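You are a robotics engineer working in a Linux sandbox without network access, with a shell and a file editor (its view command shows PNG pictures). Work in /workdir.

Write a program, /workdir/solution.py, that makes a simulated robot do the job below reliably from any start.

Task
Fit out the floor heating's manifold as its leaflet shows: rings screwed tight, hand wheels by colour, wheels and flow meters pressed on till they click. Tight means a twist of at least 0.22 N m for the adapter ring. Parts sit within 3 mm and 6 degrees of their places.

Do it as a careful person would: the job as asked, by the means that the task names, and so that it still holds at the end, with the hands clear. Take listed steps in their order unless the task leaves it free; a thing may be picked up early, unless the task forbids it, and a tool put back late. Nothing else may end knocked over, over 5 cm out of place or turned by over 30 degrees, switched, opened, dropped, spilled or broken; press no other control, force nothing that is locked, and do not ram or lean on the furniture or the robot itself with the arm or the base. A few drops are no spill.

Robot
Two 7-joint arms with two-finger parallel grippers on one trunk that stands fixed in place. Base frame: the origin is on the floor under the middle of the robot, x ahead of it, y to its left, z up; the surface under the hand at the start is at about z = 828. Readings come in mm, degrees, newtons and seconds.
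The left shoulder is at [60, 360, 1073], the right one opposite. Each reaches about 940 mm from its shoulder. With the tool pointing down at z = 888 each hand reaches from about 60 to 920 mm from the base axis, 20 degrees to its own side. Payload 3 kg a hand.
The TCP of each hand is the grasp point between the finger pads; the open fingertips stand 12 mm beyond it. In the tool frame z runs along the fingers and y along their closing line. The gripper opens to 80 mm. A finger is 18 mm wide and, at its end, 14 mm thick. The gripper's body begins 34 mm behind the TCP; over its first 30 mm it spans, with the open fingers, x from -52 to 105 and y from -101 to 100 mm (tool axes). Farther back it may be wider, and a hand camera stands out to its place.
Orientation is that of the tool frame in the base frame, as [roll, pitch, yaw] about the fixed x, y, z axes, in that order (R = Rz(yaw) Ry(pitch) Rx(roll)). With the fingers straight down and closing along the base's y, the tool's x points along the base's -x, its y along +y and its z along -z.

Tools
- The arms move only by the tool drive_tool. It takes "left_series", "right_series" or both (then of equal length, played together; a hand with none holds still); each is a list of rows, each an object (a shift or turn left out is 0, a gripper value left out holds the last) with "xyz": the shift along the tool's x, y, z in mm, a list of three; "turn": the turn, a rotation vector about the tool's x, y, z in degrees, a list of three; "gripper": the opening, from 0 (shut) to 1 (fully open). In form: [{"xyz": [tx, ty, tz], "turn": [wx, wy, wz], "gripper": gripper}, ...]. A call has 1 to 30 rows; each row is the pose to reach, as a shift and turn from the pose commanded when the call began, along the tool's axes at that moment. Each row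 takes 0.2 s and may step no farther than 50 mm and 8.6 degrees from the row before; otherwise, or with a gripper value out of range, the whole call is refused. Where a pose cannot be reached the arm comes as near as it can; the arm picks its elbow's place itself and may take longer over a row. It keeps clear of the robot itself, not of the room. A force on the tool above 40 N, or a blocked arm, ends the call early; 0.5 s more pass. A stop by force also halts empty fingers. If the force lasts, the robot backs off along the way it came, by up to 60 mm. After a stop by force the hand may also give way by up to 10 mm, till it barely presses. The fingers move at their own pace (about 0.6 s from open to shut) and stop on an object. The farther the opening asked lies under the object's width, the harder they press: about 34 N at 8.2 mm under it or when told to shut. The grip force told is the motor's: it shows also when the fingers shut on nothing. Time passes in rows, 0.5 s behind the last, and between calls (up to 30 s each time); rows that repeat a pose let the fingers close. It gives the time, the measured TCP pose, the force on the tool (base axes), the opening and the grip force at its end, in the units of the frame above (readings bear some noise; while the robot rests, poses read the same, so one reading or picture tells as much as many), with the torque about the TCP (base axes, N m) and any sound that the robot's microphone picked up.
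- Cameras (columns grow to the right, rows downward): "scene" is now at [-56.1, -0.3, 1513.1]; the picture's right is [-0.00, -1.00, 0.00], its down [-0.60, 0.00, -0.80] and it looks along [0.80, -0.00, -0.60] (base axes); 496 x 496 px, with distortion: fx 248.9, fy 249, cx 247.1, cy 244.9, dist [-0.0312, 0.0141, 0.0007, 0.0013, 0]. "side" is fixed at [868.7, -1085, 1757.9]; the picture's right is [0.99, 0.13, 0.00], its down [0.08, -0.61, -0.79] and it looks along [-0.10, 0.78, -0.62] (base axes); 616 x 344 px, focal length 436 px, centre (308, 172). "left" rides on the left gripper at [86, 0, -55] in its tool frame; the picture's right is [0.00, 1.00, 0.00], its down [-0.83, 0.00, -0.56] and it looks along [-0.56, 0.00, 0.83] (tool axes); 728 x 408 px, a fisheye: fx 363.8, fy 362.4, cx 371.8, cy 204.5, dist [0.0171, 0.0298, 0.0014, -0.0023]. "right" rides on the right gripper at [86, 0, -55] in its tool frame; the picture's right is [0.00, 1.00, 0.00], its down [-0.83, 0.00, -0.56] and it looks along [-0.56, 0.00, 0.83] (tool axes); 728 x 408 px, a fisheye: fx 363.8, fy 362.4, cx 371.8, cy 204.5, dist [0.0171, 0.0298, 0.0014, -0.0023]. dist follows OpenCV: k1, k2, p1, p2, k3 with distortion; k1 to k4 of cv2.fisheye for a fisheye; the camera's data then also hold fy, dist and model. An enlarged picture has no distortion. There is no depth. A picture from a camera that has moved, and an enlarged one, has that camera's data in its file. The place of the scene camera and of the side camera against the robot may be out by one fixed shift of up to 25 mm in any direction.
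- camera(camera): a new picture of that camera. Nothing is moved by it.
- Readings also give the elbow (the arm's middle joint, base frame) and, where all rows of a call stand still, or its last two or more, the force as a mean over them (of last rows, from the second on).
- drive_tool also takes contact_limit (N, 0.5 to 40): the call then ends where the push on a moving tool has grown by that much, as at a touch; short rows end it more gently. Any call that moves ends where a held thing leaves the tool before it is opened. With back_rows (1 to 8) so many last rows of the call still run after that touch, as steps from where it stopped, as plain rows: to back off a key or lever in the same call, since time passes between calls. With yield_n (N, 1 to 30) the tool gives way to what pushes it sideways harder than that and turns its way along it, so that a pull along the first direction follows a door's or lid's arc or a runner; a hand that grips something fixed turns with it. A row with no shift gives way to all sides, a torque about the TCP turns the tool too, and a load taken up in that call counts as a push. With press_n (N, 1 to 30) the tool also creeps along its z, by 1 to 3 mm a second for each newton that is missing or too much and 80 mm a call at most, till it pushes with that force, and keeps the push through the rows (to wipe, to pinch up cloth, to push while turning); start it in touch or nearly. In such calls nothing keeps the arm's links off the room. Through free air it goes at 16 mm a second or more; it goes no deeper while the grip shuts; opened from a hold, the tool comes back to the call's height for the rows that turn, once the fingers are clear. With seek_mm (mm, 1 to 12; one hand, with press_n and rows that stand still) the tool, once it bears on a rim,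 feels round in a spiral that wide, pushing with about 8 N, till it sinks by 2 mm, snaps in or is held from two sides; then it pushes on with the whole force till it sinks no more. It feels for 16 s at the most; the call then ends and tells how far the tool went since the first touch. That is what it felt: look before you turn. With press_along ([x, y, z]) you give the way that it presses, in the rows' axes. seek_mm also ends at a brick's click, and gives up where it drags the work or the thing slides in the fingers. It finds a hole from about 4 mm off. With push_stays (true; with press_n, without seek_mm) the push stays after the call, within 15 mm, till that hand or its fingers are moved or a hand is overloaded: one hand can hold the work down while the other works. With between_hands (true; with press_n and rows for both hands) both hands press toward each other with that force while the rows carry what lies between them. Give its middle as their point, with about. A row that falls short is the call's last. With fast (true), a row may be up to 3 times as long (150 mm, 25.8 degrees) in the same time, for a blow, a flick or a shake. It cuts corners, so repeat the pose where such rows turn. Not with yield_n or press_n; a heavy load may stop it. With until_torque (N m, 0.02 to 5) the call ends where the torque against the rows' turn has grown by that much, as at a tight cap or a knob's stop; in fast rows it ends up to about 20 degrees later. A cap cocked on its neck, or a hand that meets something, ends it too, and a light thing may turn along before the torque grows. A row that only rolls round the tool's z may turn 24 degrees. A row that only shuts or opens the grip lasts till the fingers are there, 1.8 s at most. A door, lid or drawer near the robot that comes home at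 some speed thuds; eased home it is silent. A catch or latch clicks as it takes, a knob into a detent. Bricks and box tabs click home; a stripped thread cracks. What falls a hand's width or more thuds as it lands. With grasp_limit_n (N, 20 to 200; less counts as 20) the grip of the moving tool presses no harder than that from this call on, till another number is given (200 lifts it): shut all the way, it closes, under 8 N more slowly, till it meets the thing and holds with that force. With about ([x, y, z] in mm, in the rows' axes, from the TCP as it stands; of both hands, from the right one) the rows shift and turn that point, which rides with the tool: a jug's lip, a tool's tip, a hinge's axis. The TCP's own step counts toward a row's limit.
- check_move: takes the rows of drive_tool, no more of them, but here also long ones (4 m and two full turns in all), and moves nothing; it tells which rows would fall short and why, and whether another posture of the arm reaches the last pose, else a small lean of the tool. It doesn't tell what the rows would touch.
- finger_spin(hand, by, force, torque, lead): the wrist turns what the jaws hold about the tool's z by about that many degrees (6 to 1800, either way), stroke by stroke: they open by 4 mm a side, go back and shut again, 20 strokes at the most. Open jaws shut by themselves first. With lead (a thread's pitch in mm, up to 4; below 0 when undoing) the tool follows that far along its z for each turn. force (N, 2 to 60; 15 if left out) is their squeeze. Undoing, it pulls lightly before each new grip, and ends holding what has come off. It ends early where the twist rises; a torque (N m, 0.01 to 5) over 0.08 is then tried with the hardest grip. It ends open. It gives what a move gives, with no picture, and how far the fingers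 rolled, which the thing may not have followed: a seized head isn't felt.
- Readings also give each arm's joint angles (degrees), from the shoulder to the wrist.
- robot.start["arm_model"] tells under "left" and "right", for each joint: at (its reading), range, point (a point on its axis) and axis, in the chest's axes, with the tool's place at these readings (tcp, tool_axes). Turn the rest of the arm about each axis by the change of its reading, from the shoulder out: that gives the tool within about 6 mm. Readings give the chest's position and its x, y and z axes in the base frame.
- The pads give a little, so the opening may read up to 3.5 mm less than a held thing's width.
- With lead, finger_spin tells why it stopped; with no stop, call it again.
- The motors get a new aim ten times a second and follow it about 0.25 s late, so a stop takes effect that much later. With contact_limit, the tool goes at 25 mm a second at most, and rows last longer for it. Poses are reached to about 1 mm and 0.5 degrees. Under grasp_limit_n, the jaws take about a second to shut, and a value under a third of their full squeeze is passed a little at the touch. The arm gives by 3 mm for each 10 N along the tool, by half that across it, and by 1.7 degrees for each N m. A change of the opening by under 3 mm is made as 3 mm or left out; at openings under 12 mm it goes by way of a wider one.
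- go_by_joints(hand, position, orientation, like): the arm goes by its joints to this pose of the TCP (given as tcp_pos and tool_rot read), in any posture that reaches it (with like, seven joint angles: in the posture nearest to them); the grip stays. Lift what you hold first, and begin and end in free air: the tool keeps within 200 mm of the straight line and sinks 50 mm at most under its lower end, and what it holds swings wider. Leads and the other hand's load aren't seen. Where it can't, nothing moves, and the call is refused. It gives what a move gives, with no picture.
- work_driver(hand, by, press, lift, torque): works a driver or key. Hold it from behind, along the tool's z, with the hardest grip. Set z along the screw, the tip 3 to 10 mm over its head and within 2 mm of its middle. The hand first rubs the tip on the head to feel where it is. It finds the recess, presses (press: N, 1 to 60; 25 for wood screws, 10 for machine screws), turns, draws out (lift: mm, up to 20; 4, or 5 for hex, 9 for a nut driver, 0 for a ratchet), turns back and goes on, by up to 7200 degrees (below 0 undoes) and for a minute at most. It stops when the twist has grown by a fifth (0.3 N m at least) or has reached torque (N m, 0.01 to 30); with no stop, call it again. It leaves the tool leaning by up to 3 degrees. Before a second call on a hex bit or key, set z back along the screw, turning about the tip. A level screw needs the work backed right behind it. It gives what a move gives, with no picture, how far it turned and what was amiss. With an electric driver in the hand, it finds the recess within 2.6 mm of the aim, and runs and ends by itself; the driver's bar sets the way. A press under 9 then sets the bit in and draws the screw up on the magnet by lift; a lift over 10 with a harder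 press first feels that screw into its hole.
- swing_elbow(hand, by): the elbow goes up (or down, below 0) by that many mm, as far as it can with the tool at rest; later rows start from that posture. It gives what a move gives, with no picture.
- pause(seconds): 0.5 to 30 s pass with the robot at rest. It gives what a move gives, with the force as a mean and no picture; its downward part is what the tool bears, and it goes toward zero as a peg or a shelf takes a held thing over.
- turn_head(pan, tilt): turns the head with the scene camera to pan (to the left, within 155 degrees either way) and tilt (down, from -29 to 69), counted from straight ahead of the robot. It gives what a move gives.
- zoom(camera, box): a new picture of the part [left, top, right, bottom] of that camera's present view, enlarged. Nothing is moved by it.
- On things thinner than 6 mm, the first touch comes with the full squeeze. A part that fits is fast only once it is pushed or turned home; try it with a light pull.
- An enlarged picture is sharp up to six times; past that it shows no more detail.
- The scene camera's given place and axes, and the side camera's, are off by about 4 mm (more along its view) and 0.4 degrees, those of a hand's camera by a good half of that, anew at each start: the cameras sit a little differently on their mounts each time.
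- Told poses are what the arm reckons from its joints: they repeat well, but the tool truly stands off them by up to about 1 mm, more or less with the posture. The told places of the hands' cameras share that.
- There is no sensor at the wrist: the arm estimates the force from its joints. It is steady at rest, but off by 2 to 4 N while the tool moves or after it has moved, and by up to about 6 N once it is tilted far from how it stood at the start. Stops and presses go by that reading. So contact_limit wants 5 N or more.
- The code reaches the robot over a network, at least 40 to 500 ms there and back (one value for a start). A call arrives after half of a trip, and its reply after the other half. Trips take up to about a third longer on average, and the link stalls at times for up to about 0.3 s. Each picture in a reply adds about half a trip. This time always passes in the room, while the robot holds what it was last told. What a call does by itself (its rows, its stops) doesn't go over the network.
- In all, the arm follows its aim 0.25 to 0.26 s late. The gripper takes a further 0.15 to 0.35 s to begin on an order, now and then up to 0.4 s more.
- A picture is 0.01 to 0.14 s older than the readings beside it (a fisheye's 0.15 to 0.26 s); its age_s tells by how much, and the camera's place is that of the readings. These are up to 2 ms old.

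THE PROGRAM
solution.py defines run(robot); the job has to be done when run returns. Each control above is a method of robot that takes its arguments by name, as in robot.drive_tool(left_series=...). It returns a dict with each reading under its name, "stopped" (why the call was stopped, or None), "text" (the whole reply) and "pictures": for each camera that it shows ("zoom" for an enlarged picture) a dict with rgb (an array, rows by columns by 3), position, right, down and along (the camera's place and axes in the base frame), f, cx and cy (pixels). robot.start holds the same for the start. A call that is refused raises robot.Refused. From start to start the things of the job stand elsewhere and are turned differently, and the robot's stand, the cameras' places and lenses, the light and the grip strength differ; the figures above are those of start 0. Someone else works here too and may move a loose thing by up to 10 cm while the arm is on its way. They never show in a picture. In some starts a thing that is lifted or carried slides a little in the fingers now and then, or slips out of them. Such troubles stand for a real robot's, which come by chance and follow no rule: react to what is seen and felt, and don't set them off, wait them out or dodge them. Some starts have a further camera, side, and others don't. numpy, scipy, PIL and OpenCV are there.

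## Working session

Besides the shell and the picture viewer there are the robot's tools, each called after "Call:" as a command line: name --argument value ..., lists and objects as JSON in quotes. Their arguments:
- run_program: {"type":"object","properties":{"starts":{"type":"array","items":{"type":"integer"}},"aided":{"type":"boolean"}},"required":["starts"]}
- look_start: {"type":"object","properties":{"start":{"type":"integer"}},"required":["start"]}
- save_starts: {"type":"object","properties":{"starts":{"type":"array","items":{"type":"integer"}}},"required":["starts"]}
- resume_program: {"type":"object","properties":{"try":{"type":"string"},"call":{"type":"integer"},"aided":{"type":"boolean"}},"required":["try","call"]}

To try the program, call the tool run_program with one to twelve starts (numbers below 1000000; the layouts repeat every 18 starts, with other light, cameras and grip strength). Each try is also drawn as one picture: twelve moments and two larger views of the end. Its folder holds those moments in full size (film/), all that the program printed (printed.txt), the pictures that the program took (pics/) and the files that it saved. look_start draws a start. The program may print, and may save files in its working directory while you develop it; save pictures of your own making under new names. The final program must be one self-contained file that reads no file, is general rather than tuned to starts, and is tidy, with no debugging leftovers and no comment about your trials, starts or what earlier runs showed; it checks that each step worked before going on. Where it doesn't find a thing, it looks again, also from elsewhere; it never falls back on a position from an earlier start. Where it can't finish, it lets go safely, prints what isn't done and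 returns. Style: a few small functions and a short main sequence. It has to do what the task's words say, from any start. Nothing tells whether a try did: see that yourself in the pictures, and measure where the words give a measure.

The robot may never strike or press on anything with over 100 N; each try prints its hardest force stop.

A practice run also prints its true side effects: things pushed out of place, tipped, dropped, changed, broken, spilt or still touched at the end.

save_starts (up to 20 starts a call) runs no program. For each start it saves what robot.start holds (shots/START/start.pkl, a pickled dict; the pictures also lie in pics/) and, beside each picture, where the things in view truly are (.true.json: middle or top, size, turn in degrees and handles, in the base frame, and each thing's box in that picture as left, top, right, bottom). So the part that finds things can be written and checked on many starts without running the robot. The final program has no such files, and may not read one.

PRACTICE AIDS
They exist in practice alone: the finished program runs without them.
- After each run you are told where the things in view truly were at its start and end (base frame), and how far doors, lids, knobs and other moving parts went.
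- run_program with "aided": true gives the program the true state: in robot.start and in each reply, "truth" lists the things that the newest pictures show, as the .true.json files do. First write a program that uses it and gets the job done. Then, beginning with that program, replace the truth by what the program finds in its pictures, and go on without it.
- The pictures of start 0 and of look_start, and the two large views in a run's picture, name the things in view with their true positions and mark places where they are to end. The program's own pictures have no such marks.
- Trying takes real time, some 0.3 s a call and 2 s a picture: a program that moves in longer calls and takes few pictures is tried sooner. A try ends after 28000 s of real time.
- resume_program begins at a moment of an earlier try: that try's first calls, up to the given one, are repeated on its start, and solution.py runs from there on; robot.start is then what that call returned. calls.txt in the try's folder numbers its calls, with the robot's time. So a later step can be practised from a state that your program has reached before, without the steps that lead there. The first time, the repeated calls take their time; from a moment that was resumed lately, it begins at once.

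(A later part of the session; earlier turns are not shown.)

View /workdir/runs/039_start91/film.png

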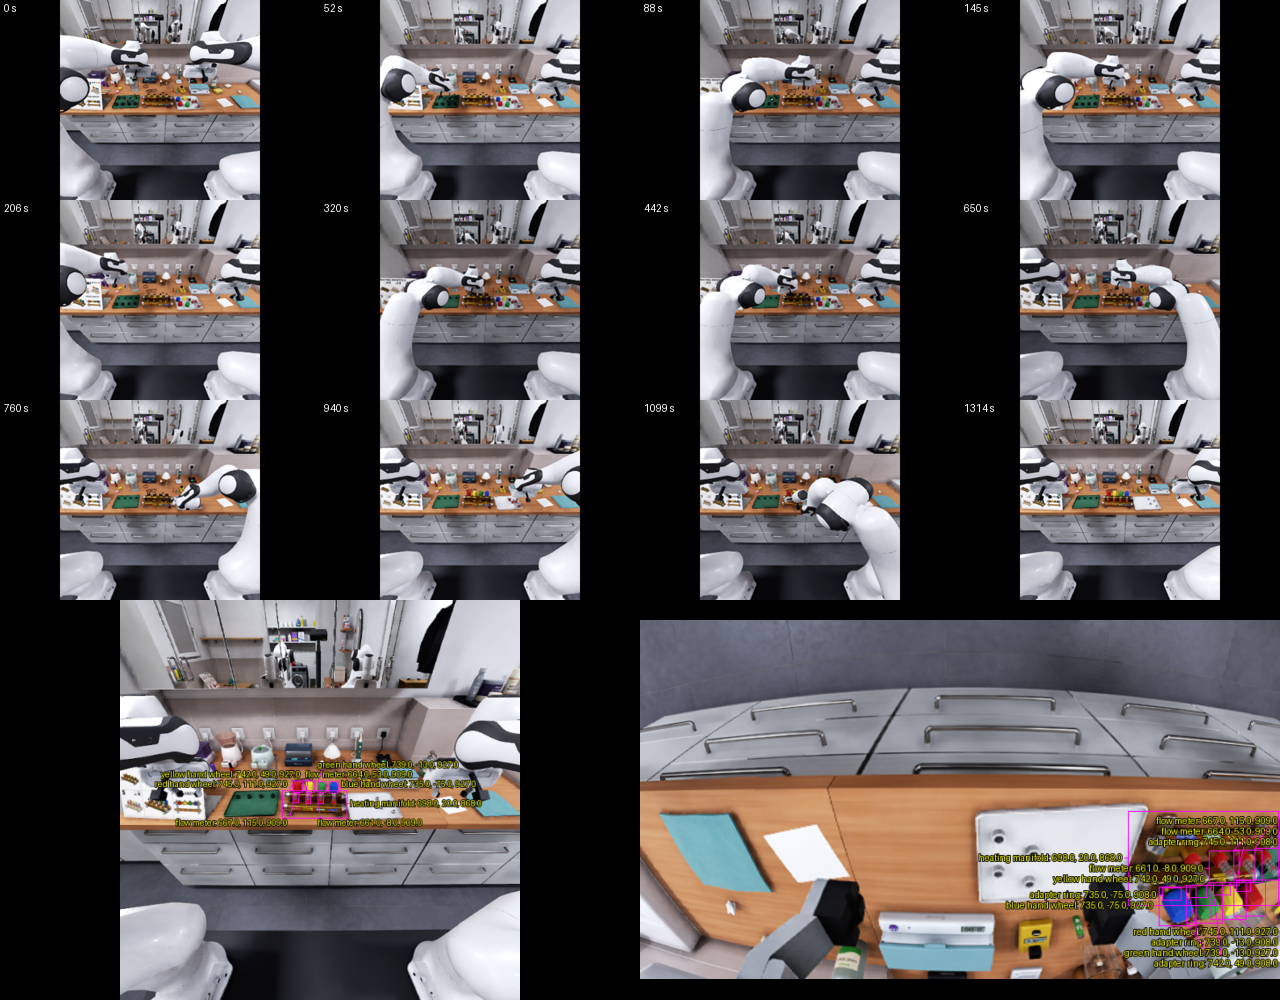

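Call:
run_program --starts '[96,100,101,105,92,94,98,99,102,104,106,107]'

```text
start 96: the program ran to its end; ended at 1232 s after 732 calls; force stops 0; side effects: none; picture: runs/040_start96/film.png
truly, at the start (base frame, mm): heating manifold middle [700.0, 90.0, 868.0], turned -87.0 degrees; valve insert middle [701.0, 499.0, 852.0], turned -112.0 degrees; valve insert middle [779.0, 340.0, 852.0], turned -74.0 degrees; valve insert middle [697.0, 448.0, 852.0], turned 143.0 degrees; valve insert middle [760.0, 396.0, 852.0], turned 146.0 degrees; adapter ring middle [649.0, 508.0, 840.0], turned -90.0 degrees; red hand wheel middle [709.0, -146.0, 852.0], turned 6.0 degrees; flow meter middle [776.0, -285.0, 863.0], turned -86.0 degrees; adapter ring middle [614.0, 438.0, 840.0], turned 83.0 degrees; yellow hand wheel middle [775.0, -220.0, 852.0], turned -86.0 degrees; flow meter middle [784.0, -331.0, 844.0], turned -74.0 degrees; adapter ring middle [674.0, 380.0, 840.0], turned -165.0 degrees; green hand wheel middle [672.0, -227.0, 852.0], turned -86.0 degrees; flow meter middle [687.0, -290.0, 844.0], turned 62.0 degrees; adapter ring middle [647.0, 316.0, 840.0], turned -90.0 degrees; blue hand wheel middle [770.0, -147.0, 852.0], turned -86.0 degrees
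truly, at the end (base frame, mm): heating manifold middle [699.0, 91.0, 868.0], turned -88.0 degrees; valve insert middle [738.0, 186.0, 908.0], turned 179.0 degrees; valve insert middle [740.0, 124.0, 908.0], turned -85.0 degrees; valve insert middle [743.0, 62.0, 908.0], turned 121.0 degrees; valve insert middle [745.0, 1.0, 908.0], turned 125.0 degrees; adapter ring middle [740.0, 124.0, 908.0], turned 170.0 degrees; red hand wheel middle [738.0, 186.0, 927.0], turned 11.0 degrees; flow meter middle [662.0, 121.0, 909.0], turned -55.0 degrees; adapter ring middle [742.0, 62.0, 908.0], turned 31.0 degrees; yellow hand wheel middle [740.0, 124.0, 927.0], turned -84.0 degrees; flow meter middle [665.0, 59.0, 909.0], turned -151.0 degrees; adapter ring middle [745.0, 0.0, 908.0], turned 156.0 degrees; green hand wheel middle [742.0, 62.0, 927.0], turned -34.0 degrees; flow meter middle [667.0, -3.0, 909.0], turned -91.0 degrees; adapter ring middle [738.0, 186.0, 908.0], turned -47.0 degrees; blue hand wheel middle [745.0, 0.0, 927.0], turned -58.0 degrees
real 1853 cpu 60 sim 1232.0

start 100: the program ran to its end; ended at 1336 s after 759 calls; force stops 0; side effects: none; picture: runs/040_start100/film.png
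truly, at the start (base frame, mm): heating manifold middle [716.0, -69.0, 868.0], turned -92.0 degrees; valve insert middle [709.0, 298.0, 852.0], turned 116.0 degrees; valve insert middle [725.0, 146.0, 852.0], turned -11.0 degrees; valve insert middle [794.0, 245.0, 852.0], turned -68.0 degrees; valve insert middle [715.0, 211.0, 852.0], turned -38.0 degrees; adapter ring middle [655.0, 340.0, 840.0], turned -86.0 degrees; red hand wheel middle [680.0, -301.0, 852.0], turned -7.0 degrees; flow meter middle [793.0, -464.0, 844.0], turned -129.0 degrees; adapter ring middle [639.0, 274.0, 840.0], turned -58.0 degrees; yellow hand wheel middle [776.0, -373.0, 852.0], turned -94.0 degrees; flow meter middle [734.0, -488.0, 863.0], turned -94.0 degrees; adapter ring middle [664.0, 212.0, 840.0], turned -86.0 degrees; green hand wheel middle [695.0, -363.0, 852.0], turned 76.0 degrees; flow meter middle [698.0, -432.0, 863.0], turned -94.0 degrees; adapter ring middle [647.0, 158.0, 840.0], turned -22.0 degrees; blue hand wheel middle [782.0, -300.0, 852.0], turned -94.0 degrees
truly, at the end (base frame, mm): heating manifold middle [714.0, -69.0, 868.0], turned -93.0 degrees; valve insert middle [761.0, 21.0, 908.0], turned -50.0 degrees; valve insert middle [750.0, -164.0, 908.0], turned -40.0 degrees; valve insert middle [754.0, -103.0, 908.0], turned -90.0 degrees; valve insert middle [757.0, -41.0, 908.0], turned -61.0 degrees; adapter ring middle [758.0, -41.0, 908.0], turned 150.0 degrees; red hand wheel middle [761.0, 21.0, 927.0], turned 37.0 degrees; flow meter middle [673.0, -160.0, 909.0], turned -142.0 degrees; adapter ring middle [750.0, -165.0, 908.0], turned -117.0 degrees; yellow hand wheel middle [758.0, -41.0, 927.0], turned -90.0 degrees; flow meter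 middle [676.0, -98.0, 909.0], turned -71.0 degrees; adapter ring middle [754.0, -103.0, 908.0], turned -141.0 degrees; green hand wheel middle [754.0, -103.0, 927.0], turned 151.0 degrees; flow meter middle [684.0, 26.0, 909.0], turned -75.0 degrees; adapter ring middle [761.0, 21.0, 908.0], turned -55.0 degrees; blue hand wheel middle [750.0, -165.0, 927.0], turned -62.0 degrees
TROUBLE 62 pick the valve insert is no longer where it was
TROUBLE 721 pick the flow meter has slipped out of the fingers
real 1955 cpu 65 sim 1336.1

start 101: the program ran to its end; ended at 1172 s after 730 calls; force stops 0; side effects: none; picture: runs/040_start101/film.png
truly, at the start (base frame, mm): heating manifold middle [664.0, -57.0, 868.0], turned -91.0 degrees; valve insert middle [690.0, 301.0, 852.0], turned 26.0 degrees; valve insert middle [668.0, 241.0, 852.0], turned -143.0 degrees; valve insert middle [742.0, 140.0, 852.0], turned 160.0 degrees; valve insert middle [673.0, 147.0, 852.0], turned -150.0 degrees; adapter ring middle [619.0, 346.0, 840.0], turned -90.0 degrees; red hand wheel middle [605.0, -301.0, 852.0], turned 45.0 degrees; flow meter middle [719.0, -453.0, 863.0], turned -91.0 degrees; adapter ring middle [619.0, 282.0, 840.0], turned -90.0 degrees; yellow hand wheel middle [724.0, -388.0, 852.0], turned -91.0 degrees; flow meter middle [670.0, -508.0, 863.0], turned 61.0 degrees; adapter ring middle [600.0, 228.0, 840.0], turned 65.0 degrees; green hand wheel middle [647.0, -381.0, 852.0], turned -3.0 degrees; flow meter middle [627.0, -434.0, 844.0], turned 152.0 degrees; adapter ring middle [622.0, 164.0, 840.0], turned -173.0 degrees; blue hand wheel middle [726.0, -315.0, 852.0], turned -91.0 degrees
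truly, at the end (base frame, mm): heating manifold middle [664.0, -58.0, 868.0], turned -92.0 degrees; valve insert middle [705.0, -90.0, 908.0], turned 4.0 degrees; valve insert middle [706.0, -28.0, 908.0], turned -153.0 degrees; valve insert middle [709.0, 34.0, 908.0], turned 127.0 degrees; valve insert middle [703.0, -152.0, 908.0], turned -168.0 degrees; adapter ring middle [709.0, 34.0, 908.0], turned -70.0 degrees; red hand wheel middle [709.0, 34.0, 927.0], turned 65.0 degrees; flow meter middle [627.0, -87.0, 909.0], turned -71.0 degrees; adapter ring middle [702.0, -152.0, 908.0], turned -166.0 degrees; yellow hand wheel middle [707.0, -28.0, 927.0], turned -16.0 degrees; flow meter middle [629.0, -25.0, 909.0], turned 94.0 degrees; adapter ring middle [705.0, -90.0, 908.0], turned 29.0 degrees; green hand wheel middle [705.0, -90.0, 927.0], turned 85.0 degrees; flow meter middle [625.0, -149.0, 909.0], turned -129.0 degrees; adapter ring middle [707.0, -28.0, 908.0], turned -163.0 degrees; blue hand wheel middle [702.0, -152.0, 927.0], turned -51.0 degrees
TROUBLE 241 pick the fingers have not got the adapter ring
real 1818 cpu 52 sim 1171.8

start 105: the program ran to its end; ended at 1414 s after 872 calls; force stops 0; side effects: none; picture: runs/040_start105/film.png
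truly, at the start (base frame, mm): heating manifold middle [694.0, -83.0, 868.0], turned -87.0 degrees; valve insert middle [716.0, 350.0, 852.0], turned 66.0 degrees; valve insert middle [737.0, 125.0, 852.0], turned 68.0 degrees; valve insert middle [727.0, 226.0, 852.0], turned -92.0 degrees; valve insert middle [799.0, 250.0, 852.0], turned 14.0 degrees; adapter ring middle [654.0, 330.0, 840.0], turned -83.0 degrees; red hand wheel middle [648.0, -312.0, 852.0], turned -84.0 degrees; flow meter middle [762.0, -440.0, 863.0], turned -84.0 degrees; adapter ring middle [662.0, 267.0, 840.0], turned -83.0 degrees; yellow hand wheel middle [732.0, -382.0, 852.0], turned -92.0 degrees; flow meter middle [775.0, -506.0, 844.0], turned -174.0 degrees; adapter ring middle [651.0, 201.0, 840.0], turned -17.0 degrees; green hand wheel middle [656.0, -385.0, 852.0], turned -84.0 degrees; flow meter middle [635.0, -434.0, 844.0], turned 113.0 degrees; adapter ring middle [679.0, 140.0, 840.0], turned -83.0 degrees; blue hand wheel middle [713.0, -300.0, 852.0], turned 162.0 degrees
truly, at the end (base frame, mm): heating manifold middle [692.0, -81.0, 868.0], turned -87.0 degrees; valve insert middle [732.0, -48.0, 908.0], turned 9.0 degrees; valve insert middle [735.0, -110.0, 908.0], turned 62.0 degrees; valve insert middle [738.0, -171.0, 908.0], turned -119.0 degrees; valve insert middle [730.0, 14.0, 908.0], turned 122.0 degrees; adapter ring middle [729.0, 14.0, 908.0], turned -60.0 degrees; red hand wheel middle [729.0, 14.0, 927.0], turned -40.0 degrees; flow meter middle [651.0, 10.0, 909.0], turned -63.0 degrees; adapter ring middle [735.0, -110.0, 908.0], turned -132.0 degrees; yellow hand wheel middle [732.0, -48.0, 927.0], turned -40.0 degrees; flow meter middle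 [660.0, -175.0, 909.0], turned -133.0 degrees; adapter ring middle [738.0, -172.0, 908.0], turned -63.0 degrees; green hand wheel middle [735.0, -110.0, 927.0], turned -80.0 degrees; flow meter middle [654.0, -51.0, 909.0], turned -100.0 degrees; adapter ring middle [732.0, -48.0, 908.0], turned -72.0 degrees; blue hand wheel middle [738.0, -172.0, 927.0], turned -159.0 degrees
TROUBLE 70 pick the fingers have not got the valve insert
TROUBLE 147 pick the valve insert has slipped out of the fingers
TROUBLE 714 pick the flow meter has slipped out of the fingers
real 2071 cpu 95 sim 1414.0

start 92: the program ran to its end; ended at 1287 s after 785 calls; force stops 0; side effects: none; picture: runs/040_start92/film.png
truly, at the start (base frame, mm): heating manifold middle [782.0, -80.0, 868.0], turned -92.0 degrees; valve insert middle [781.0, 328.0, 852.0], turned 116.0 degrees; valve insert middle [853.0, 158.0, 852.0], turned 46.0 degrees; valve insert middle [775.0, 208.0, 852.0], turned 152.0 degrees; valve insert middle [789.0, 138.0, 852.0], turned -88.0 degrees; adapter ring middle [694.0, 346.0, 840.0], turned -152.0 degrees; red hand wheel middle [716.0, -312.0, 852.0], turned 104.0 degrees; flow meter middle [844.0, -440.0, 844.0], turned 127.0 degrees; adapter ring middle [769.0, 278.0, 840.0], turned 77.0 degrees; yellow hand wheel middle [819.0, -375.0, 852.0], turned -91.0 degrees; flow meter middle [784.0, -492.0, 863.0], turned -91.0 degrees; adapter ring middle [702.0, 227.0, 840.0], turned 61.0 degrees; green hand wheel middle [700.0, -382.0, 852.0], turned 4.0 degrees; flow meter middle [744.0, -439.0, 863.0], turned -91.0 degrees; adapter ring middle [724.0, 150.0, 840.0], turned -89.0 degrees; blue hand wheel middle [790.0, -293.0,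 852.0], turned -39.0 degrees
truly, at the end (base frame, mm): heating manifold middle [742.0, -80.0, 868.0], turned -93.0 degrees; valve insert middle [789.0, 10.0, 908.0], turned 31.0 degrees; valve insert middle [782.0, -114.0, 908.0], turned 28.0 degrees; valve insert middle [785.0, -51.0, 908.0], turned 144.0 degrees; valve insert middle [778.0, -175.0, 908.0], turned -117.0 degrees; adapter ring middle [789.0, 10.0, 908.0], turned 109.0 degrees; red hand wheel middle [789.0, 10.0, 927.0], turned 101.0 degrees; flow meter middle [700.0, -171.0, 909.0], turned 176.0 degrees; adapter ring middle [782.0, -113.0, 908.0], turned 25.0 degrees; yellow hand wheel middle [786.0, -52.0, 927.0], turned -51.0 degrees; flow meter middle [704.0, -109.0, 909.0], turned -68.0 degrees; adapter ring middle [778.0, -175.0, 908.0], turned -2.0 degrees; green hand wheel middle [782.0, -113.0, 927.0], turned 58.0 degrees; flow meter middle [712.0, 15.0, 909.0], turned -71.0 degrees; adapter ring middle [786.0, -52.0, 908.0], turned -68.0 degrees; blue hand wheel middle [778.0, -175.0, 927.0], turned 15.0 degrees
TROUBLE 722 pick the right hand did not get there: stopped in row 3 (right hand): the held thing left the tool; the commanded pose is now the measured one
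TROUBLE 723 get_clear the flow meter has slipped out of the fingers
real 1920 cpu 65 sim 1286.6

start 94: the program ran to its end; ended at 1370 s after 843 calls; force stops 0; side effects: none; picture: runs/040_start94/film.png
truly, at the start (base frame, mm): heating manifold middle [698.0, 78.0, 868.0], turned -90.0 degrees; valve insert middle [738.0, 453.0, 852.0], turned 51.0 degrees; valve insert middle [673.0, 406.0, 852.0], turned -31.0 degrees; valve insert middle [751.0, 317.0, 852.0], turned 59.0 degrees; valve insert middle [712.0, 294.0, 852.0], turned -90.0 degrees; adapter ring middle [661.0, 480.0, 840.0], turned -62.0 degrees; red hand wheel middle [615.0, -146.0, 852.0], turned -90.0 degrees; flow meter middle [747.0, -302.0, 844.0], turned -11.0 degrees; adapter ring middle [618.0, 421.0, 840.0], turned -90.0 degrees; yellow hand wheel middle [718.0, -220.0, 852.0], turned -90.0 degrees; flow meter middle [716.0, -349.0, 844.0], turned 65.0 degrees; adapter ring middle [619.0, 357.0, 840.0], turned -90.0 degrees; green hand wheel middle [614.0, -219.0, 852.0], turned -90.0 degrees; flow meter middle [586.0, -278.0, 844.0], turned 116.0 degrees; adapter ring middle [656.0, 296.0, 840.0], turned -179.0 degrees; blue hand wheel middle [719.0, -147.0, 852.0], turned -90.0 degrees
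truly, at the end (base frame, mm): heating manifold middle [697.0, 79.0, 868.0], turned -90.0 degrees; valve insert middle [739.0, 171.0, 908.0], turned 170.0 degrees; valve insert middle [739.0, 48.0, 908.0], turned -52.0 degrees; valve insert middle [739.0, -14.0, 908.0], turned 39.0 degrees; valve insert middle [739.0, 110.0, 908.0], turned -100.0 degrees; adapter ring middle [739.0, 172.0, 908.0], turned -148.0 degrees; red hand wheel middle [739.0, 172.0, 927.0], turned -60.0 degrees; flow meter middle [661.0, -14.0, 909.0], turned 135.0 degrees; adapter ring middle [739.0, 48.0, 908.0], turned -121.0 degrees; yellow hand wheel middle [739.0, 110.0, 927.0], turned -50.0 degrees; flow meter middle [661.0, 48.0, 909.0], turned -174.0 degrees; adapter ring middle [739.0, -14.0, 908.0], turned -141.0 degrees; green hand wheel middle [739.0, 48.0, 927.0], turned -62.0 degrees; flow meter middle [661.0, 110.0, 909.0], turned -120.0 degrees; adapter ring middle [739.0, 110.0, 908.0], turned -143.0 degrees; blue hand wheel middle [739.0, -14.0, 927.0], turned -62.0 degrees
TROUBLE 115 pick the valve insert is no longer where it was
real 2003 cpu 95 sim 1369.5

start 98: the program ran to its end; ended at 1398 s after 894 calls; force stops 0; side effects: none; picture: runs/040_start98/film.png
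truly, at the start (base frame, mm): heating manifold middle [805.0, 80.0, 868.0], turned -91.0 degrees; valve insert middle [844.0, 519.0, 852.0], turned -68.0 degrees; valve insert middle [841.0, 457.0, 852.0], turned -146.0 degrees; valve insert middle [758.0, 494.0, 852.0], turned 166.0 degrees; valve insert middle [834.0, 320.0, 852.0], turned 155.0 degrees; adapter ring middle [711.0, 497.0, 840.0], turned -90.0 degrees; red hand wheel middle [699.0, -154.0, 852.0], turned -5.0 degrees; flow meter middle [813.0, -294.0, 863.0], turned -92.0 degrees; adapter ring middle [710.0, 433.0, 840.0], turned -90.0 degrees; yellow hand wheel middle [819.0, -229.0, 852.0], turned -92.0 degrees; flow meter middle [830.0, -350.0, 844.0], turned -161.0 degrees; adapter ring middle [710.0, 369.0, 840.0], turned -90.0 degrees; green hand wheel middle [745.0, -231.0, 852.0], turned -44.0 degrees; flow meter middle [685.0, -252.0, 844.0], turned 44.0 degrees; adapter ring middle [710.0, 305.0, 840.0], turned -90.0 degrees; blue hand wheel middle [782.0, -146.0, 852.0], turned -74.0 degrees
truly, at the end (base frame, mm): heating manifold middle [762.0, 83.0, 868.0], turned -92.0 degrees; valve insert middle [805.0, 112.0, 908.0], turned -55.0 degrees; valve insert middle [803.0, 50.0, 908.0], turned -166.0 degrees; valve insert middle [806.0, 174.0, 908.0], turned 50.0 degrees; valve insert middle [801.0, -11.0, 908.0], turned 136.0 degrees; adapter ring middle [805.0, 112.0, 908.0], turned -135.0 degrees; red hand wheel middle [807.0, 174.0, 927.0], turned 2.0 degrees; flow meter middle [729.0, 177.0, 909.0], turned -62.0 degrees; adapter ring middle [803.0, 50.0, 908.0], turned 158.0 degrees; yellow hand wheel middle [805.0, 112.0, 927.0], turned -27.0 degrees; flow meter middle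 [723.0, -9.0, 909.0], turned 168.0 degrees; adapter ring middle [801.0, -12.0, 908.0], turned -163.0 degrees; green hand wheel middle [803.0, 50.0, 927.0], turned -19.0 degrees; flow meter middle [725.0, 53.0, 909.0], turned -121.0 degrees; adapter ring middle [807.0, 174.0, 908.0], turned -46.0 degrees; blue hand wheel middle [801.0, -12.0, 927.0], turned -47.0 degrees
TROUBLE 133 pick the valve insert has slipped out of the fingers
TROUBLE 181 pick the left hand did not get there: stopped in row 3 (left hand): the held thing left the tool; the commanded pose is now the measured one
TROUBLE 182 get_clear the valve insert has slipped out of the fingers
TROUBLE 527 pick the right hand did not get there: stopped in row 3 (right hand): the held thing left the tool; the commanded pose is now the measured one
TROUBLE 528 get_clear the red hand wheel has slipped out of the fingers
real 2087 cpu 92 sim 1397.9

start 99: the program ran to its end; ended at 1508 s after 878 calls; force stops 0; side effects: none; picture: runs/040_start99/film.png
truly, at the start (base frame, mm): heating manifold middle [732.0, -74.0, 868.0], turned -88.0 degrees; valve insert middle [805.0, 221.0, 852.0], turned -4.0 degrees; valve insert middle [724.0, 155.0, 852.0], turned 82.0 degrees; valve insert middle [632.0, 181.0, 852.0], turned -170.0 degrees; valve insert middle [723.0, 208.0, 852.0], turned 85.0 degrees; adapter ring middle [657.0, 334.0, 840.0], turned -83.0 degrees; red hand wheel middle [656.0, -311.0, 852.0], turned -87.0 degrees; flow meter middle [796.0, -432.0, 844.0], turned -85.0 degrees; adapter ring middle [665.0, 271.0, 840.0], turned -83.0 degrees; yellow hand wheel middle [763.0, -380.0, 852.0], turned -87.0 degrees; flow meter middle [723.0, -468.0, 844.0], turned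 -172.0 degrees; adapter ring middle [672.0, 207.0, 840.0], turned -83.0 degrees; green hand wheel middle [660.0, -384.0, 852.0], turned -87.0 degrees; flow meter middle [670.0, -453.0, 844.0], turned -85.0 degrees; adapter ring middle [680.0, 144.0, 840.0], turned -83.0 degrees; blue hand wheel middle [760.0, -307.0, 852.0], turned -87.0 degrees
truly, at the end (base frame, mm): heating manifold middle [731.0, -75.0, 868.0], turned -88.0 degrees; valve insert middle [770.0, 19.0, 908.0], turned -11.0 degrees; valve insert middle [774.0, -104.0, 908.0], turned 74.0 degrees; valve insert middle [772.0, -42.0, 908.0], turned 179.0 degrees; valve insert middle [775.0, -167.0, 908.0], turned 67.0 degrees; adapter ring middle [771.0, 19.0, 908.0], turned -62.0 degrees; red hand wheel middle [771.0, 19.0, 927.0], turned -56.0 degrees; flow meter middle [698.0, -169.0, 909.0], turned -174.0 degrees; adapter ring middle [776.0, -166.0, 908.0], turned 98.0 degrees; yellow hand wheel middle [772.0, -43.0, 927.0], turned -23.0 degrees; flow meter middle [696.0, -107.0, 909.0], turned -140.0 degrees; adapter ring middle [774.0, -105.0, 908.0], turned -109.0 degrees; green hand wheel middle [774.0, -105.0, 927.0], turned -21.0 degrees; flow meter middle [694.0, -45.0, 909.0], turned -170.0 degrees; adapter ring middle [772.0, -43.0, 908.0], turned -65.0 degrees; blue hand wheel middle [776.0, -166.0, 927.0], turned 126.0 degrees
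TROUBLE 536 view_manifold the blue hand wheel has slipped out of the fingers
TROUBLE 676 pick the flow meter has slipped out of the fingers
TROUBLE 696 pick the flow meter has slipped out of the fingers
TROUBLE 838 pick something is in the way of the right fingers
real 2141 cpu 93 sim 1507.6

start 102: the program ran to its end; ended at 1381 s after 773 calls; force stops 0; side effects: none; picture: runs/040_start102/film.png
truly, at the start (base frame, mm): heating manifold middle [789.0, -10.0, 868.0], turned -92.0 degrees; valve insert middle [797.0, 314.0, 852.0], turned 161.0 degrees; valve insert middle [770.0, 366.0, 852.0], turned -25.0 degrees; valve insert middle [824.0, 364.0, 852.0], turned 148.0 degrees; valve insert middle [827.0, 187.0, 852.0], turned -77.0 degrees; adapter ring middle [719.0, 396.0, 840.0], turned -90.0 degrees; red hand wheel middle [729.0, -260.0, 852.0], turned 124.0 degrees; flow meter middle [845.0, -412.0, 844.0], turned 92.0 degrees; adapter ring middle [719.0, 332.0, 840.0], turned -90.0 degrees; yellow hand wheel middle [811.0, -322.0, 852.0], turned -88.0 degrees; flow meter middle [763.0, -450.0, 863.0], turned 84.0 degrees; adapter ring middle [719.0, 268.0, 840.0], turned -90.0 degrees; green hand wheel middle [707.0, -327.0, 852.0], turned -88.0 degrees; flow meter middle [740.0, -390.0, 863.0], turned -88.0 degrees; adapter ring middle [719.0, 204.0, 840.0], turned -90.0 degrees; blue hand wheel middle [808.0, -249.0, 852.0], turned -88.0 degrees
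truly, at the end (base frame, mm): heating manifold middle [748.0, -11.0, 868.0], turned -93.0 degrees; valve insert middle [792.0, 17.0, 908.0], turned 142.0 degrees; valve insert middle [789.0, -45.0, 908.0], turned -45.0 degrees; valve insert middle [786.0, -107.0, 908.0], turned 117.0 degrees; valve insert middle [795.0, 79.0, 908.0], turned -99.0 degrees; adapter ring middle [795.0, 79.0, 908.0], turned 170.0 degrees; red hand wheel middle [795.0, 79.0, 927.0], turned 119.0 degrees; flow meter middle [708.0, -103.0, 909.0], turned -104.0 degrees; adapter ring middle [786.0, -107.0, 908.0], turned -137.0 degrees; yellow hand wheel middle [792.0, 17.0, 927.0], turned -73.0 degrees; flow meter middle [711.0, -41.0, 909.0], turned 102.0 degrees; adapter ring middle [789.0, -45.0, 908.0], turned -116.0 degrees; green hand wheel middle [789.0, -45.0, 927.0], turned -48.0 degrees; flow meter middle [717.0, 83.0, 909.0], turned -67.0 degrees; adapter ring middle [792.0, 17.0, 908.0], turned -50.0 degrees; blue hand wheel middle [786.0, -107.0, 927.0], turned -58.0 degrees
real 2025 cpu 61 sim 1380.6

start 104: the program ran to its end; ended at 1487 s after 868 calls; force stops 0; side effects: none; picture: runs/040_start104/film.png
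truly, at the start (base frame, mm): heating manifold middle [808.0, -67.0, 868.0], turned -91.0 degrees; valve insert middle [851.0, 337.0, 852.0], turned 84.0 degrees; valve insert middle [785.0, 166.0, 852.0], turned -33.0 degrees; valve insert middle [683.0, 200.0, 852.0], turned 70.0 degrees; valve insert middle [858.0, 132.0, 852.0], turned 53.0 degrees; adapter ring middle [710.0, 358.0, 840.0], turned -57.0 degrees; red hand wheel middle [715.0, -303.0, 852.0], turned -86.0 degrees; flow meter middle [825.0, -412.0, 844.0], turned 139.0 degrees; adapter ring middle [728.0, 285.0, 840.0], turned -91.0 degrees; yellow hand wheel middle [813.0, -360.0, 852.0], turned -175.0 degrees; flow meter middle [827.0, -499.0, 844.0], turned 143.0 degrees; adapter ring middle [770.0, 232.0, 840.0], turned 9.0 degrees; green hand wheel middle [720.0, -376.0, 852.0], turned -86.0 degrees; flow meter middle [714.0, -454.0, 844.0], turned 109.0 degrees; adapter ring middle [726.0, 157.0, 840.0], turned -91.0 degrees; blue hand wheel middle [787.0, -298.0, 852.0], turned 158.0 degrees
truly, at the end (base frame, mm): heating manifold middle [763.0, -68.0, 868.0], turned -93.0 degrees; valve insert middle [803.0, -101.0, 908.0], turned 62.0 degrees; valve insert middle [807.0, -39.0, 908.0], turned -41.0 degrees; valve insert middle [801.0, -162.0, 908.0], turned 72.0 degrees; valve insert middle [809.0, 23.0, 908.0], turned 31.0 degrees; adapter ring middle [810.0, 23.0, 908.0], turned -117.0 degrees; red hand wheel middle [810.0, 23.0, 927.0], turned -66.0 degrees; flow meter middle [726.0, -97.0, 909.0], turned -131.0 degrees; adapter ring middle [800.0, -163.0, 908.0], turned 137.0 degrees; yellow hand wheel middle [807.0, -39.0, 927.0], turned -101.0 degrees; flow meter middle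 [723.0, -159.0, 909.0], turned 163.0 degrees; adapter ring middle [807.0, -39.0, 908.0], turned -7.0 degrees; green hand wheel middle [804.0, -101.0, 927.0], turned -23.0 degrees; flow meter middle [729.0, -35.0, 909.0], turned -127.0 degrees; adapter ring middle [804.0, -101.0, 908.0], turned -39.0 degrees; blue hand wheel middle [800.0, -163.0, 927.0], turned -162.0 degrees
TROUBLE 533 view_manifold the green hand wheel has slipped out of the fingers
TROUBLE 650 pick the flow meter has slipped out of the fingers
TROUBLE 783 put_in the flow meter has shifted in the fingers
real 2112 cpu 80 sim 1486.8

start 106: the program ran to its end; ended at 1356 s after 761 calls; force stops 0; side effects: none; picture: runs/040_start106/film.png
truly, at the start (base frame, mm): heating manifold middle [790.0, 77.0, 868.0], turned -98.0 degrees; valve insert middle [840.0, 484.0, 852.0], turned -156.0 degrees; valve insert middle [768.0, 475.0, 852.0], turned 175.0 degrees; valve insert middle [844.0, 384.0, 852.0], turned 108.0 degrees; valve insert middle [852.0, 293.0, 852.0], turned -124.0 degrees; adapter ring middle [717.0, 511.0, 840.0], turned -89.0 degrees; red hand wheel middle [698.0, -157.0, 852.0], turned -92.0 degrees; flow meter middle [816.0, -324.0, 844.0], turned -161.0 degrees; adapter ring middle [722.0, 434.0, 840.0], turned -89.0 degrees; yellow hand wheel middle [795.0, -226.0, 852.0], turned 44.0 degrees; flow meter middle [772.0, -368.0, 863.0], turned 24.0 degrees; adapter ring middle [723.0, 370.0, 840.0], turned -89.0 degrees; green hand wheel middle [695.0, -230.0, 852.0], turned -92.0 degrees; flow meter middle [723.0, -296.0, 863.0], turned -92.0 degrees; adapter ring middle [723.0, 306.0, 840.0], turned -89.0 degrees; blue hand wheel middle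 [802.0, -161.0, 852.0], turned -92.0 degrees
truly, at the end (base frame, mm): heating manifold middle [750.0, 82.0, 868.0], turned -99.0 degrees; valve insert middle [806.0, 167.0, 908.0], turned -131.0 degrees; valve insert middle [796.0, 106.0, 908.0], turned 164.0 degrees; valve insert middle [777.0, -16.0, 908.0], turned 85.0 degrees; valve insert middle [786.0, 45.0, 908.0], turned -146.0 degrees; adapter ring middle [806.0, 167.0, 908.0], turned 143.0 degrees; red hand wheel middle [806.0, 167.0, 927.0], turned 44.0 degrees; flow meter middle [700.0, -4.0, 909.0], turned -102.0 degrees; adapter ring middle [787.0, 45.0, 908.0], turned -118.0 degrees; yellow hand wheel middle [797.0, 106.0, 927.0], turned 133.0 degrees; flow meter middle [720.0, 118.0, 909.0], turned 44.0 degrees; adapter ring middle [777.0, -16.0, 908.0], turned -132.0 degrees; green hand wheel middle [787.0, 45.0, 927.0], turned -61.0 degrees; flow meter middle [710.0, 57.0, 909.0], turned -73.0 degrees; adapter ring middle [797.0, 106.0, 908.0], turned -61.0 degrees; blue hand wheel middle [777.0, -16.0, 927.0], turned -88.0 degrees
real 2012 cpu 59 sim 1356.2

start 107: the program ran to its end; ended at 1201 s after 782 calls; force stops 0; side effects: none; picture: runs/040_start107/film.png
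truly, at the start (base frame, mm): heating manifold middle [695.0, 80.0, 868.0], turned -79.0 degrees; valve insert middle [568.0, 378.0, 852.0], turned -138.0 degrees; valve insert middle [665.0, 301.0, 852.0], turned -40.0 degrees; valve insert middle [741.0, 458.0, 852.0], turned -163.0 degrees; valve insert middle [739.0, 313.0, 852.0], turned -44.0 degrees; adapter ring middle [575.0, 502.0, 840.0], turned 118.0 degrees; red hand wheel middle [646.0, -156.0, 852.0], turned 60.0 degrees; flow meter middle [741.0, -297.0, 844.0], turned 81.0 degrees; adapter ring middle [608.0, 438.0, 840.0], turned -91.0 degrees; yellow hand wheel middle [722.0, -221.0, 852.0], turned -85.0 degrees; flow meter middle [699.0, -341.0, 863.0], turned -85.0 degrees; adapter ring middle [636.0, 368.0, 840.0], turned -138.0 degrees; green hand wheel middle [636.0, -233.0, 852.0], turned 158.0 degrees; flow meter middle [654.0, -292.0, 863.0], turned -85.0 degrees; adapter ring middle [605.0, 310.0, 840.0], turned -91.0 degrees; blue hand wheel middle [716.0, -148.0, 852.0], turned -85.0 degrees
truly, at the end (base frame, mm): heating manifold middle [694.0, 80.0, 868.0], turned -80.0 degrees; valve insert middle [718.0, 179.0, 908.0], turned 145.0 degrees; valve insert middle [751.0, -5.0, 908.0], turned -62.0 degrees; valve insert middle [741.0, 56.0, 908.0], turned -149.0 degrees; valve insert middle [730.0, 117.0, 908.0], turned -43.0 degrees; adapter ring middle [719.0, 179.0, 908.0], turned 0.0 degrees; red hand wheel middle [719.0, 179.0, 927.0], turned 79.0 degrees; flow meter middle [675.0, -18.0, 909.0], turned -101.0 degrees; adapter ring middle [741.0, 57.0, 908.0], turned -122.0 degrees; yellow hand wheel middle [730.0, 118.0, 927.0], turned 23.0 degrees; flow meter middle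 [642.0, 165.0, 909.0], turned -54.0 degrees; adapter ring middle [752.0, -4.0, 908.0], turned -173.0 degrees; green hand wheel middle [741.0, 57.0, 927.0], turned -139.0 degrees; flow meter middle [653.0, 104.0, 909.0], turned -54.0 degrees; adapter ring middle [730.0, 118.0, 908.0], turned -63.0 degrees; blue hand wheel middle [752.0, -4.0, 927.0], turned -47.0 degrees
TROUBLE 32 pick the valve insert is no longer where it was
real 1829 cpu 69 sim 1201.1
```

```bash
cd /workdir; cat > chk.py <<'E'
import sys,glob,re
for d in sorted(glob.glob(f'runs/{sys.argv[1]}_start*')):
    L=open(d+'/log.txt').read()
    print(d[5:], 'snaps',L.count('snap'),'torque',L.count('torque grew'),'steps',L.count('-- done step'),'troubles',L.count('TROUBLE'),'lay',L.count('lay_down'),'heard',set(re.findall(r"heard: [^']*",L)))
E
python3 chk.py 040; for s in 100 105 92; do echo "== $s"; grep -B5 -A1 -E "slipped|left the tool" runs/040_start$s/log.txt | cut -c1-200; done
```

```text
040_start100 snaps 8 torque 4 steps 22 troubles 2 lay 1 heard {'heard: snap'}
040_start101 snaps 8 torque 4 steps 22 troubles 1 lay 0 heard {'heard: snap'}
040_start102 snaps 8 torque 4 steps 22 troubles 0 lay 1 heard {'heard: snap'}
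040_start104 snaps 8 torque 4 steps 22 troubles 3 lay 3 heard {'heard: snap'}
040_start105 snaps 8 torque 4 steps 22 troubles 3 lay 4 heard {'heard: snap'}
040_start106 snaps 8 torque 4 steps 22 troubles 0 lay 1 heard {'heard: snap'}
040_start107 snaps 8 torque 4 steps 22 troubles 1 lay 2 heard {'heard: snap'}
040_start92 snaps 8 torque 4 steps 22 troubles 2 lay 2 heard {'heard: snap'}
040_start94 snaps 8 torque 4 steps 22 troubles 1 lay 5 heard {'heard: snap'}
040_start96 snaps 8 torque 4 steps 22 troubles 0 lay 1 heard {'heard: snap'}
040_start98 snaps 8 torque 4 steps 22 troubles 5 lay 3 heard {'heard: snap'}
040_start99 snaps 8 torque 4 steps 22 troubles 4 lay 4 heard {'heard: snap'}
== 100
[ 710 1245]   survey flo[ 671. -295.]t97:1.41
[ 710 1245]   pick right <opt 7.1 at [ 679.8 -342.   850.1] h-80 lean52 span16+16>
[ 712 1251]     see/pick d[0.4 0.9 0. ] turn 0.3 s1.41
[ 716 1259]     feel_to False miss [ 0.3 -0.4  1.1] F[-0.2  0.9  0.3]
[ 720 1264]     set_jaws 0 w15.0 F[0.2 1.2 0.8]
[ 721 1266]     * drive_tool [680.5, -341.6, 916.1] [179.7, -52.4, 100.9] F [0.8, -0.3, 0.1] M [-0.17, 0.09, -0.03] w 0.0 g 28.7 q4 95.6 stopped in row 3 (right hand): the held thing left the tool; th
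[ 721 1266]     TROUBLE the flow meter has slipped out of the fingers 
[ 722 1267] fit flow meter 3
== 105
[ 138  200]   survey ada[663. 267.]t0:2.15 ada[651. 201.]t0:2.11 ada[655. 331.]t0:2.09 ada[679. 140.]t0:2.06 val[723. 267.]t79:1.26
[ 138  200]   pick left <opt 3.6 at [740.3 257.9 847.5] h61 lean0 span42+14>
[ 140  205]     see/pick d[-0.5  0.9  0. ] turn 1.3 s1.33
[ 144  211]     feel_to False miss [-0.8  0.1 -0.3] F[-1.2 -0.1  0.5]
[ 146  214]     set_jaws 0 w40.1 F[-0.1  0.1 -0.8]
[ 147  215]     * drive_tool [739.9, 258.7, 912.5] [179.8, -0.1, -117.3] F [0.0, -1.0, -0.3] M [0.09, 0.14, -0.12] w 0.4 g 0.1 q4 93.4 stopped in row 3 (left hand): the held thing left the tool; the c
[ 147  215]     TROUBLE the valve insert has slipped out of the fingers 
[ 148  216] fit valve insert 0
--
[ 702 1126]   survey flo[ 644. -524.]t97:1.39 flo[ 649. -403.]t97:1.36 flo[ 811. -497.]t97:1.43
[ 702 1126]   pick right <opt 7.1 at [ 649.  -356.   850.1] h91 lean52 span16+16>
[ 705 1132]     see/pick d[-0.7 -1.   0. ] turn 1.5 s1.40
[ 709 1138]     feel_to False miss [0.1 0.  0.6] F[-1.9 -3.5  1.4]
[ 713 1143]     set_jaws 0 w15.1 F[-0.7 -3.9  0.9]
[ 714 1144]     * drive_tool [649.0, -357.6, 915.0] [-179.7, -52.3, -91.0] F [-0.8, -3.4, 0.8] M [0.27, -0.02, 0.27] w 0.0 g 19.3 q4 109.4 stopped in row 3 (right hand): the held thing left the tool; 
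[ 714 1144]     TROUBLE the flow meter has slipped out of the fingers 
[ 715 1146] fit flow meter 1
== 92
[ 710 1166]   survey flo[ 718. -396.]t97:1.38
[ 710 1166]   pick right <opt 7.2 at [ 716.8 -348.7  850.3] h91 lean46 span16+16>
[ 713 1172]     see/pick d[ 1.1 -0.7  0. ] turn 0.5 s1.44
[ 717 1178]     feel_to False miss [-0.1 -0.3 -0.1] F[ 0.4 -0.8 -0.8]
[ 721 1184]     set_jaws 0 w14.8 F[-0.3 -0.9 -3.7]
[ 722 1185]     * drive_tool [717.0, -349.2, 915.5] [-179.8, -46.6, -89.6] F [0.2, -0.5, -3.6] M [-0.53, 0.1, 0.13] w 7.8 g 0.1 q4 94.5 stopped in row 3 (right hand): the held thing left the tool; the
[ 722 1185]     TROUBLE the right hand did not get there: stopped in row 3 (right hand): the held thing left the tool; the commanded pose is now the measured one clock: 1184.8 | left_tcp_pos: [427.5, 
[ 723 1186] TROUBLE the flow meter has slipped out of the fingers 
[ 723 1186] fit flow meter 3
```

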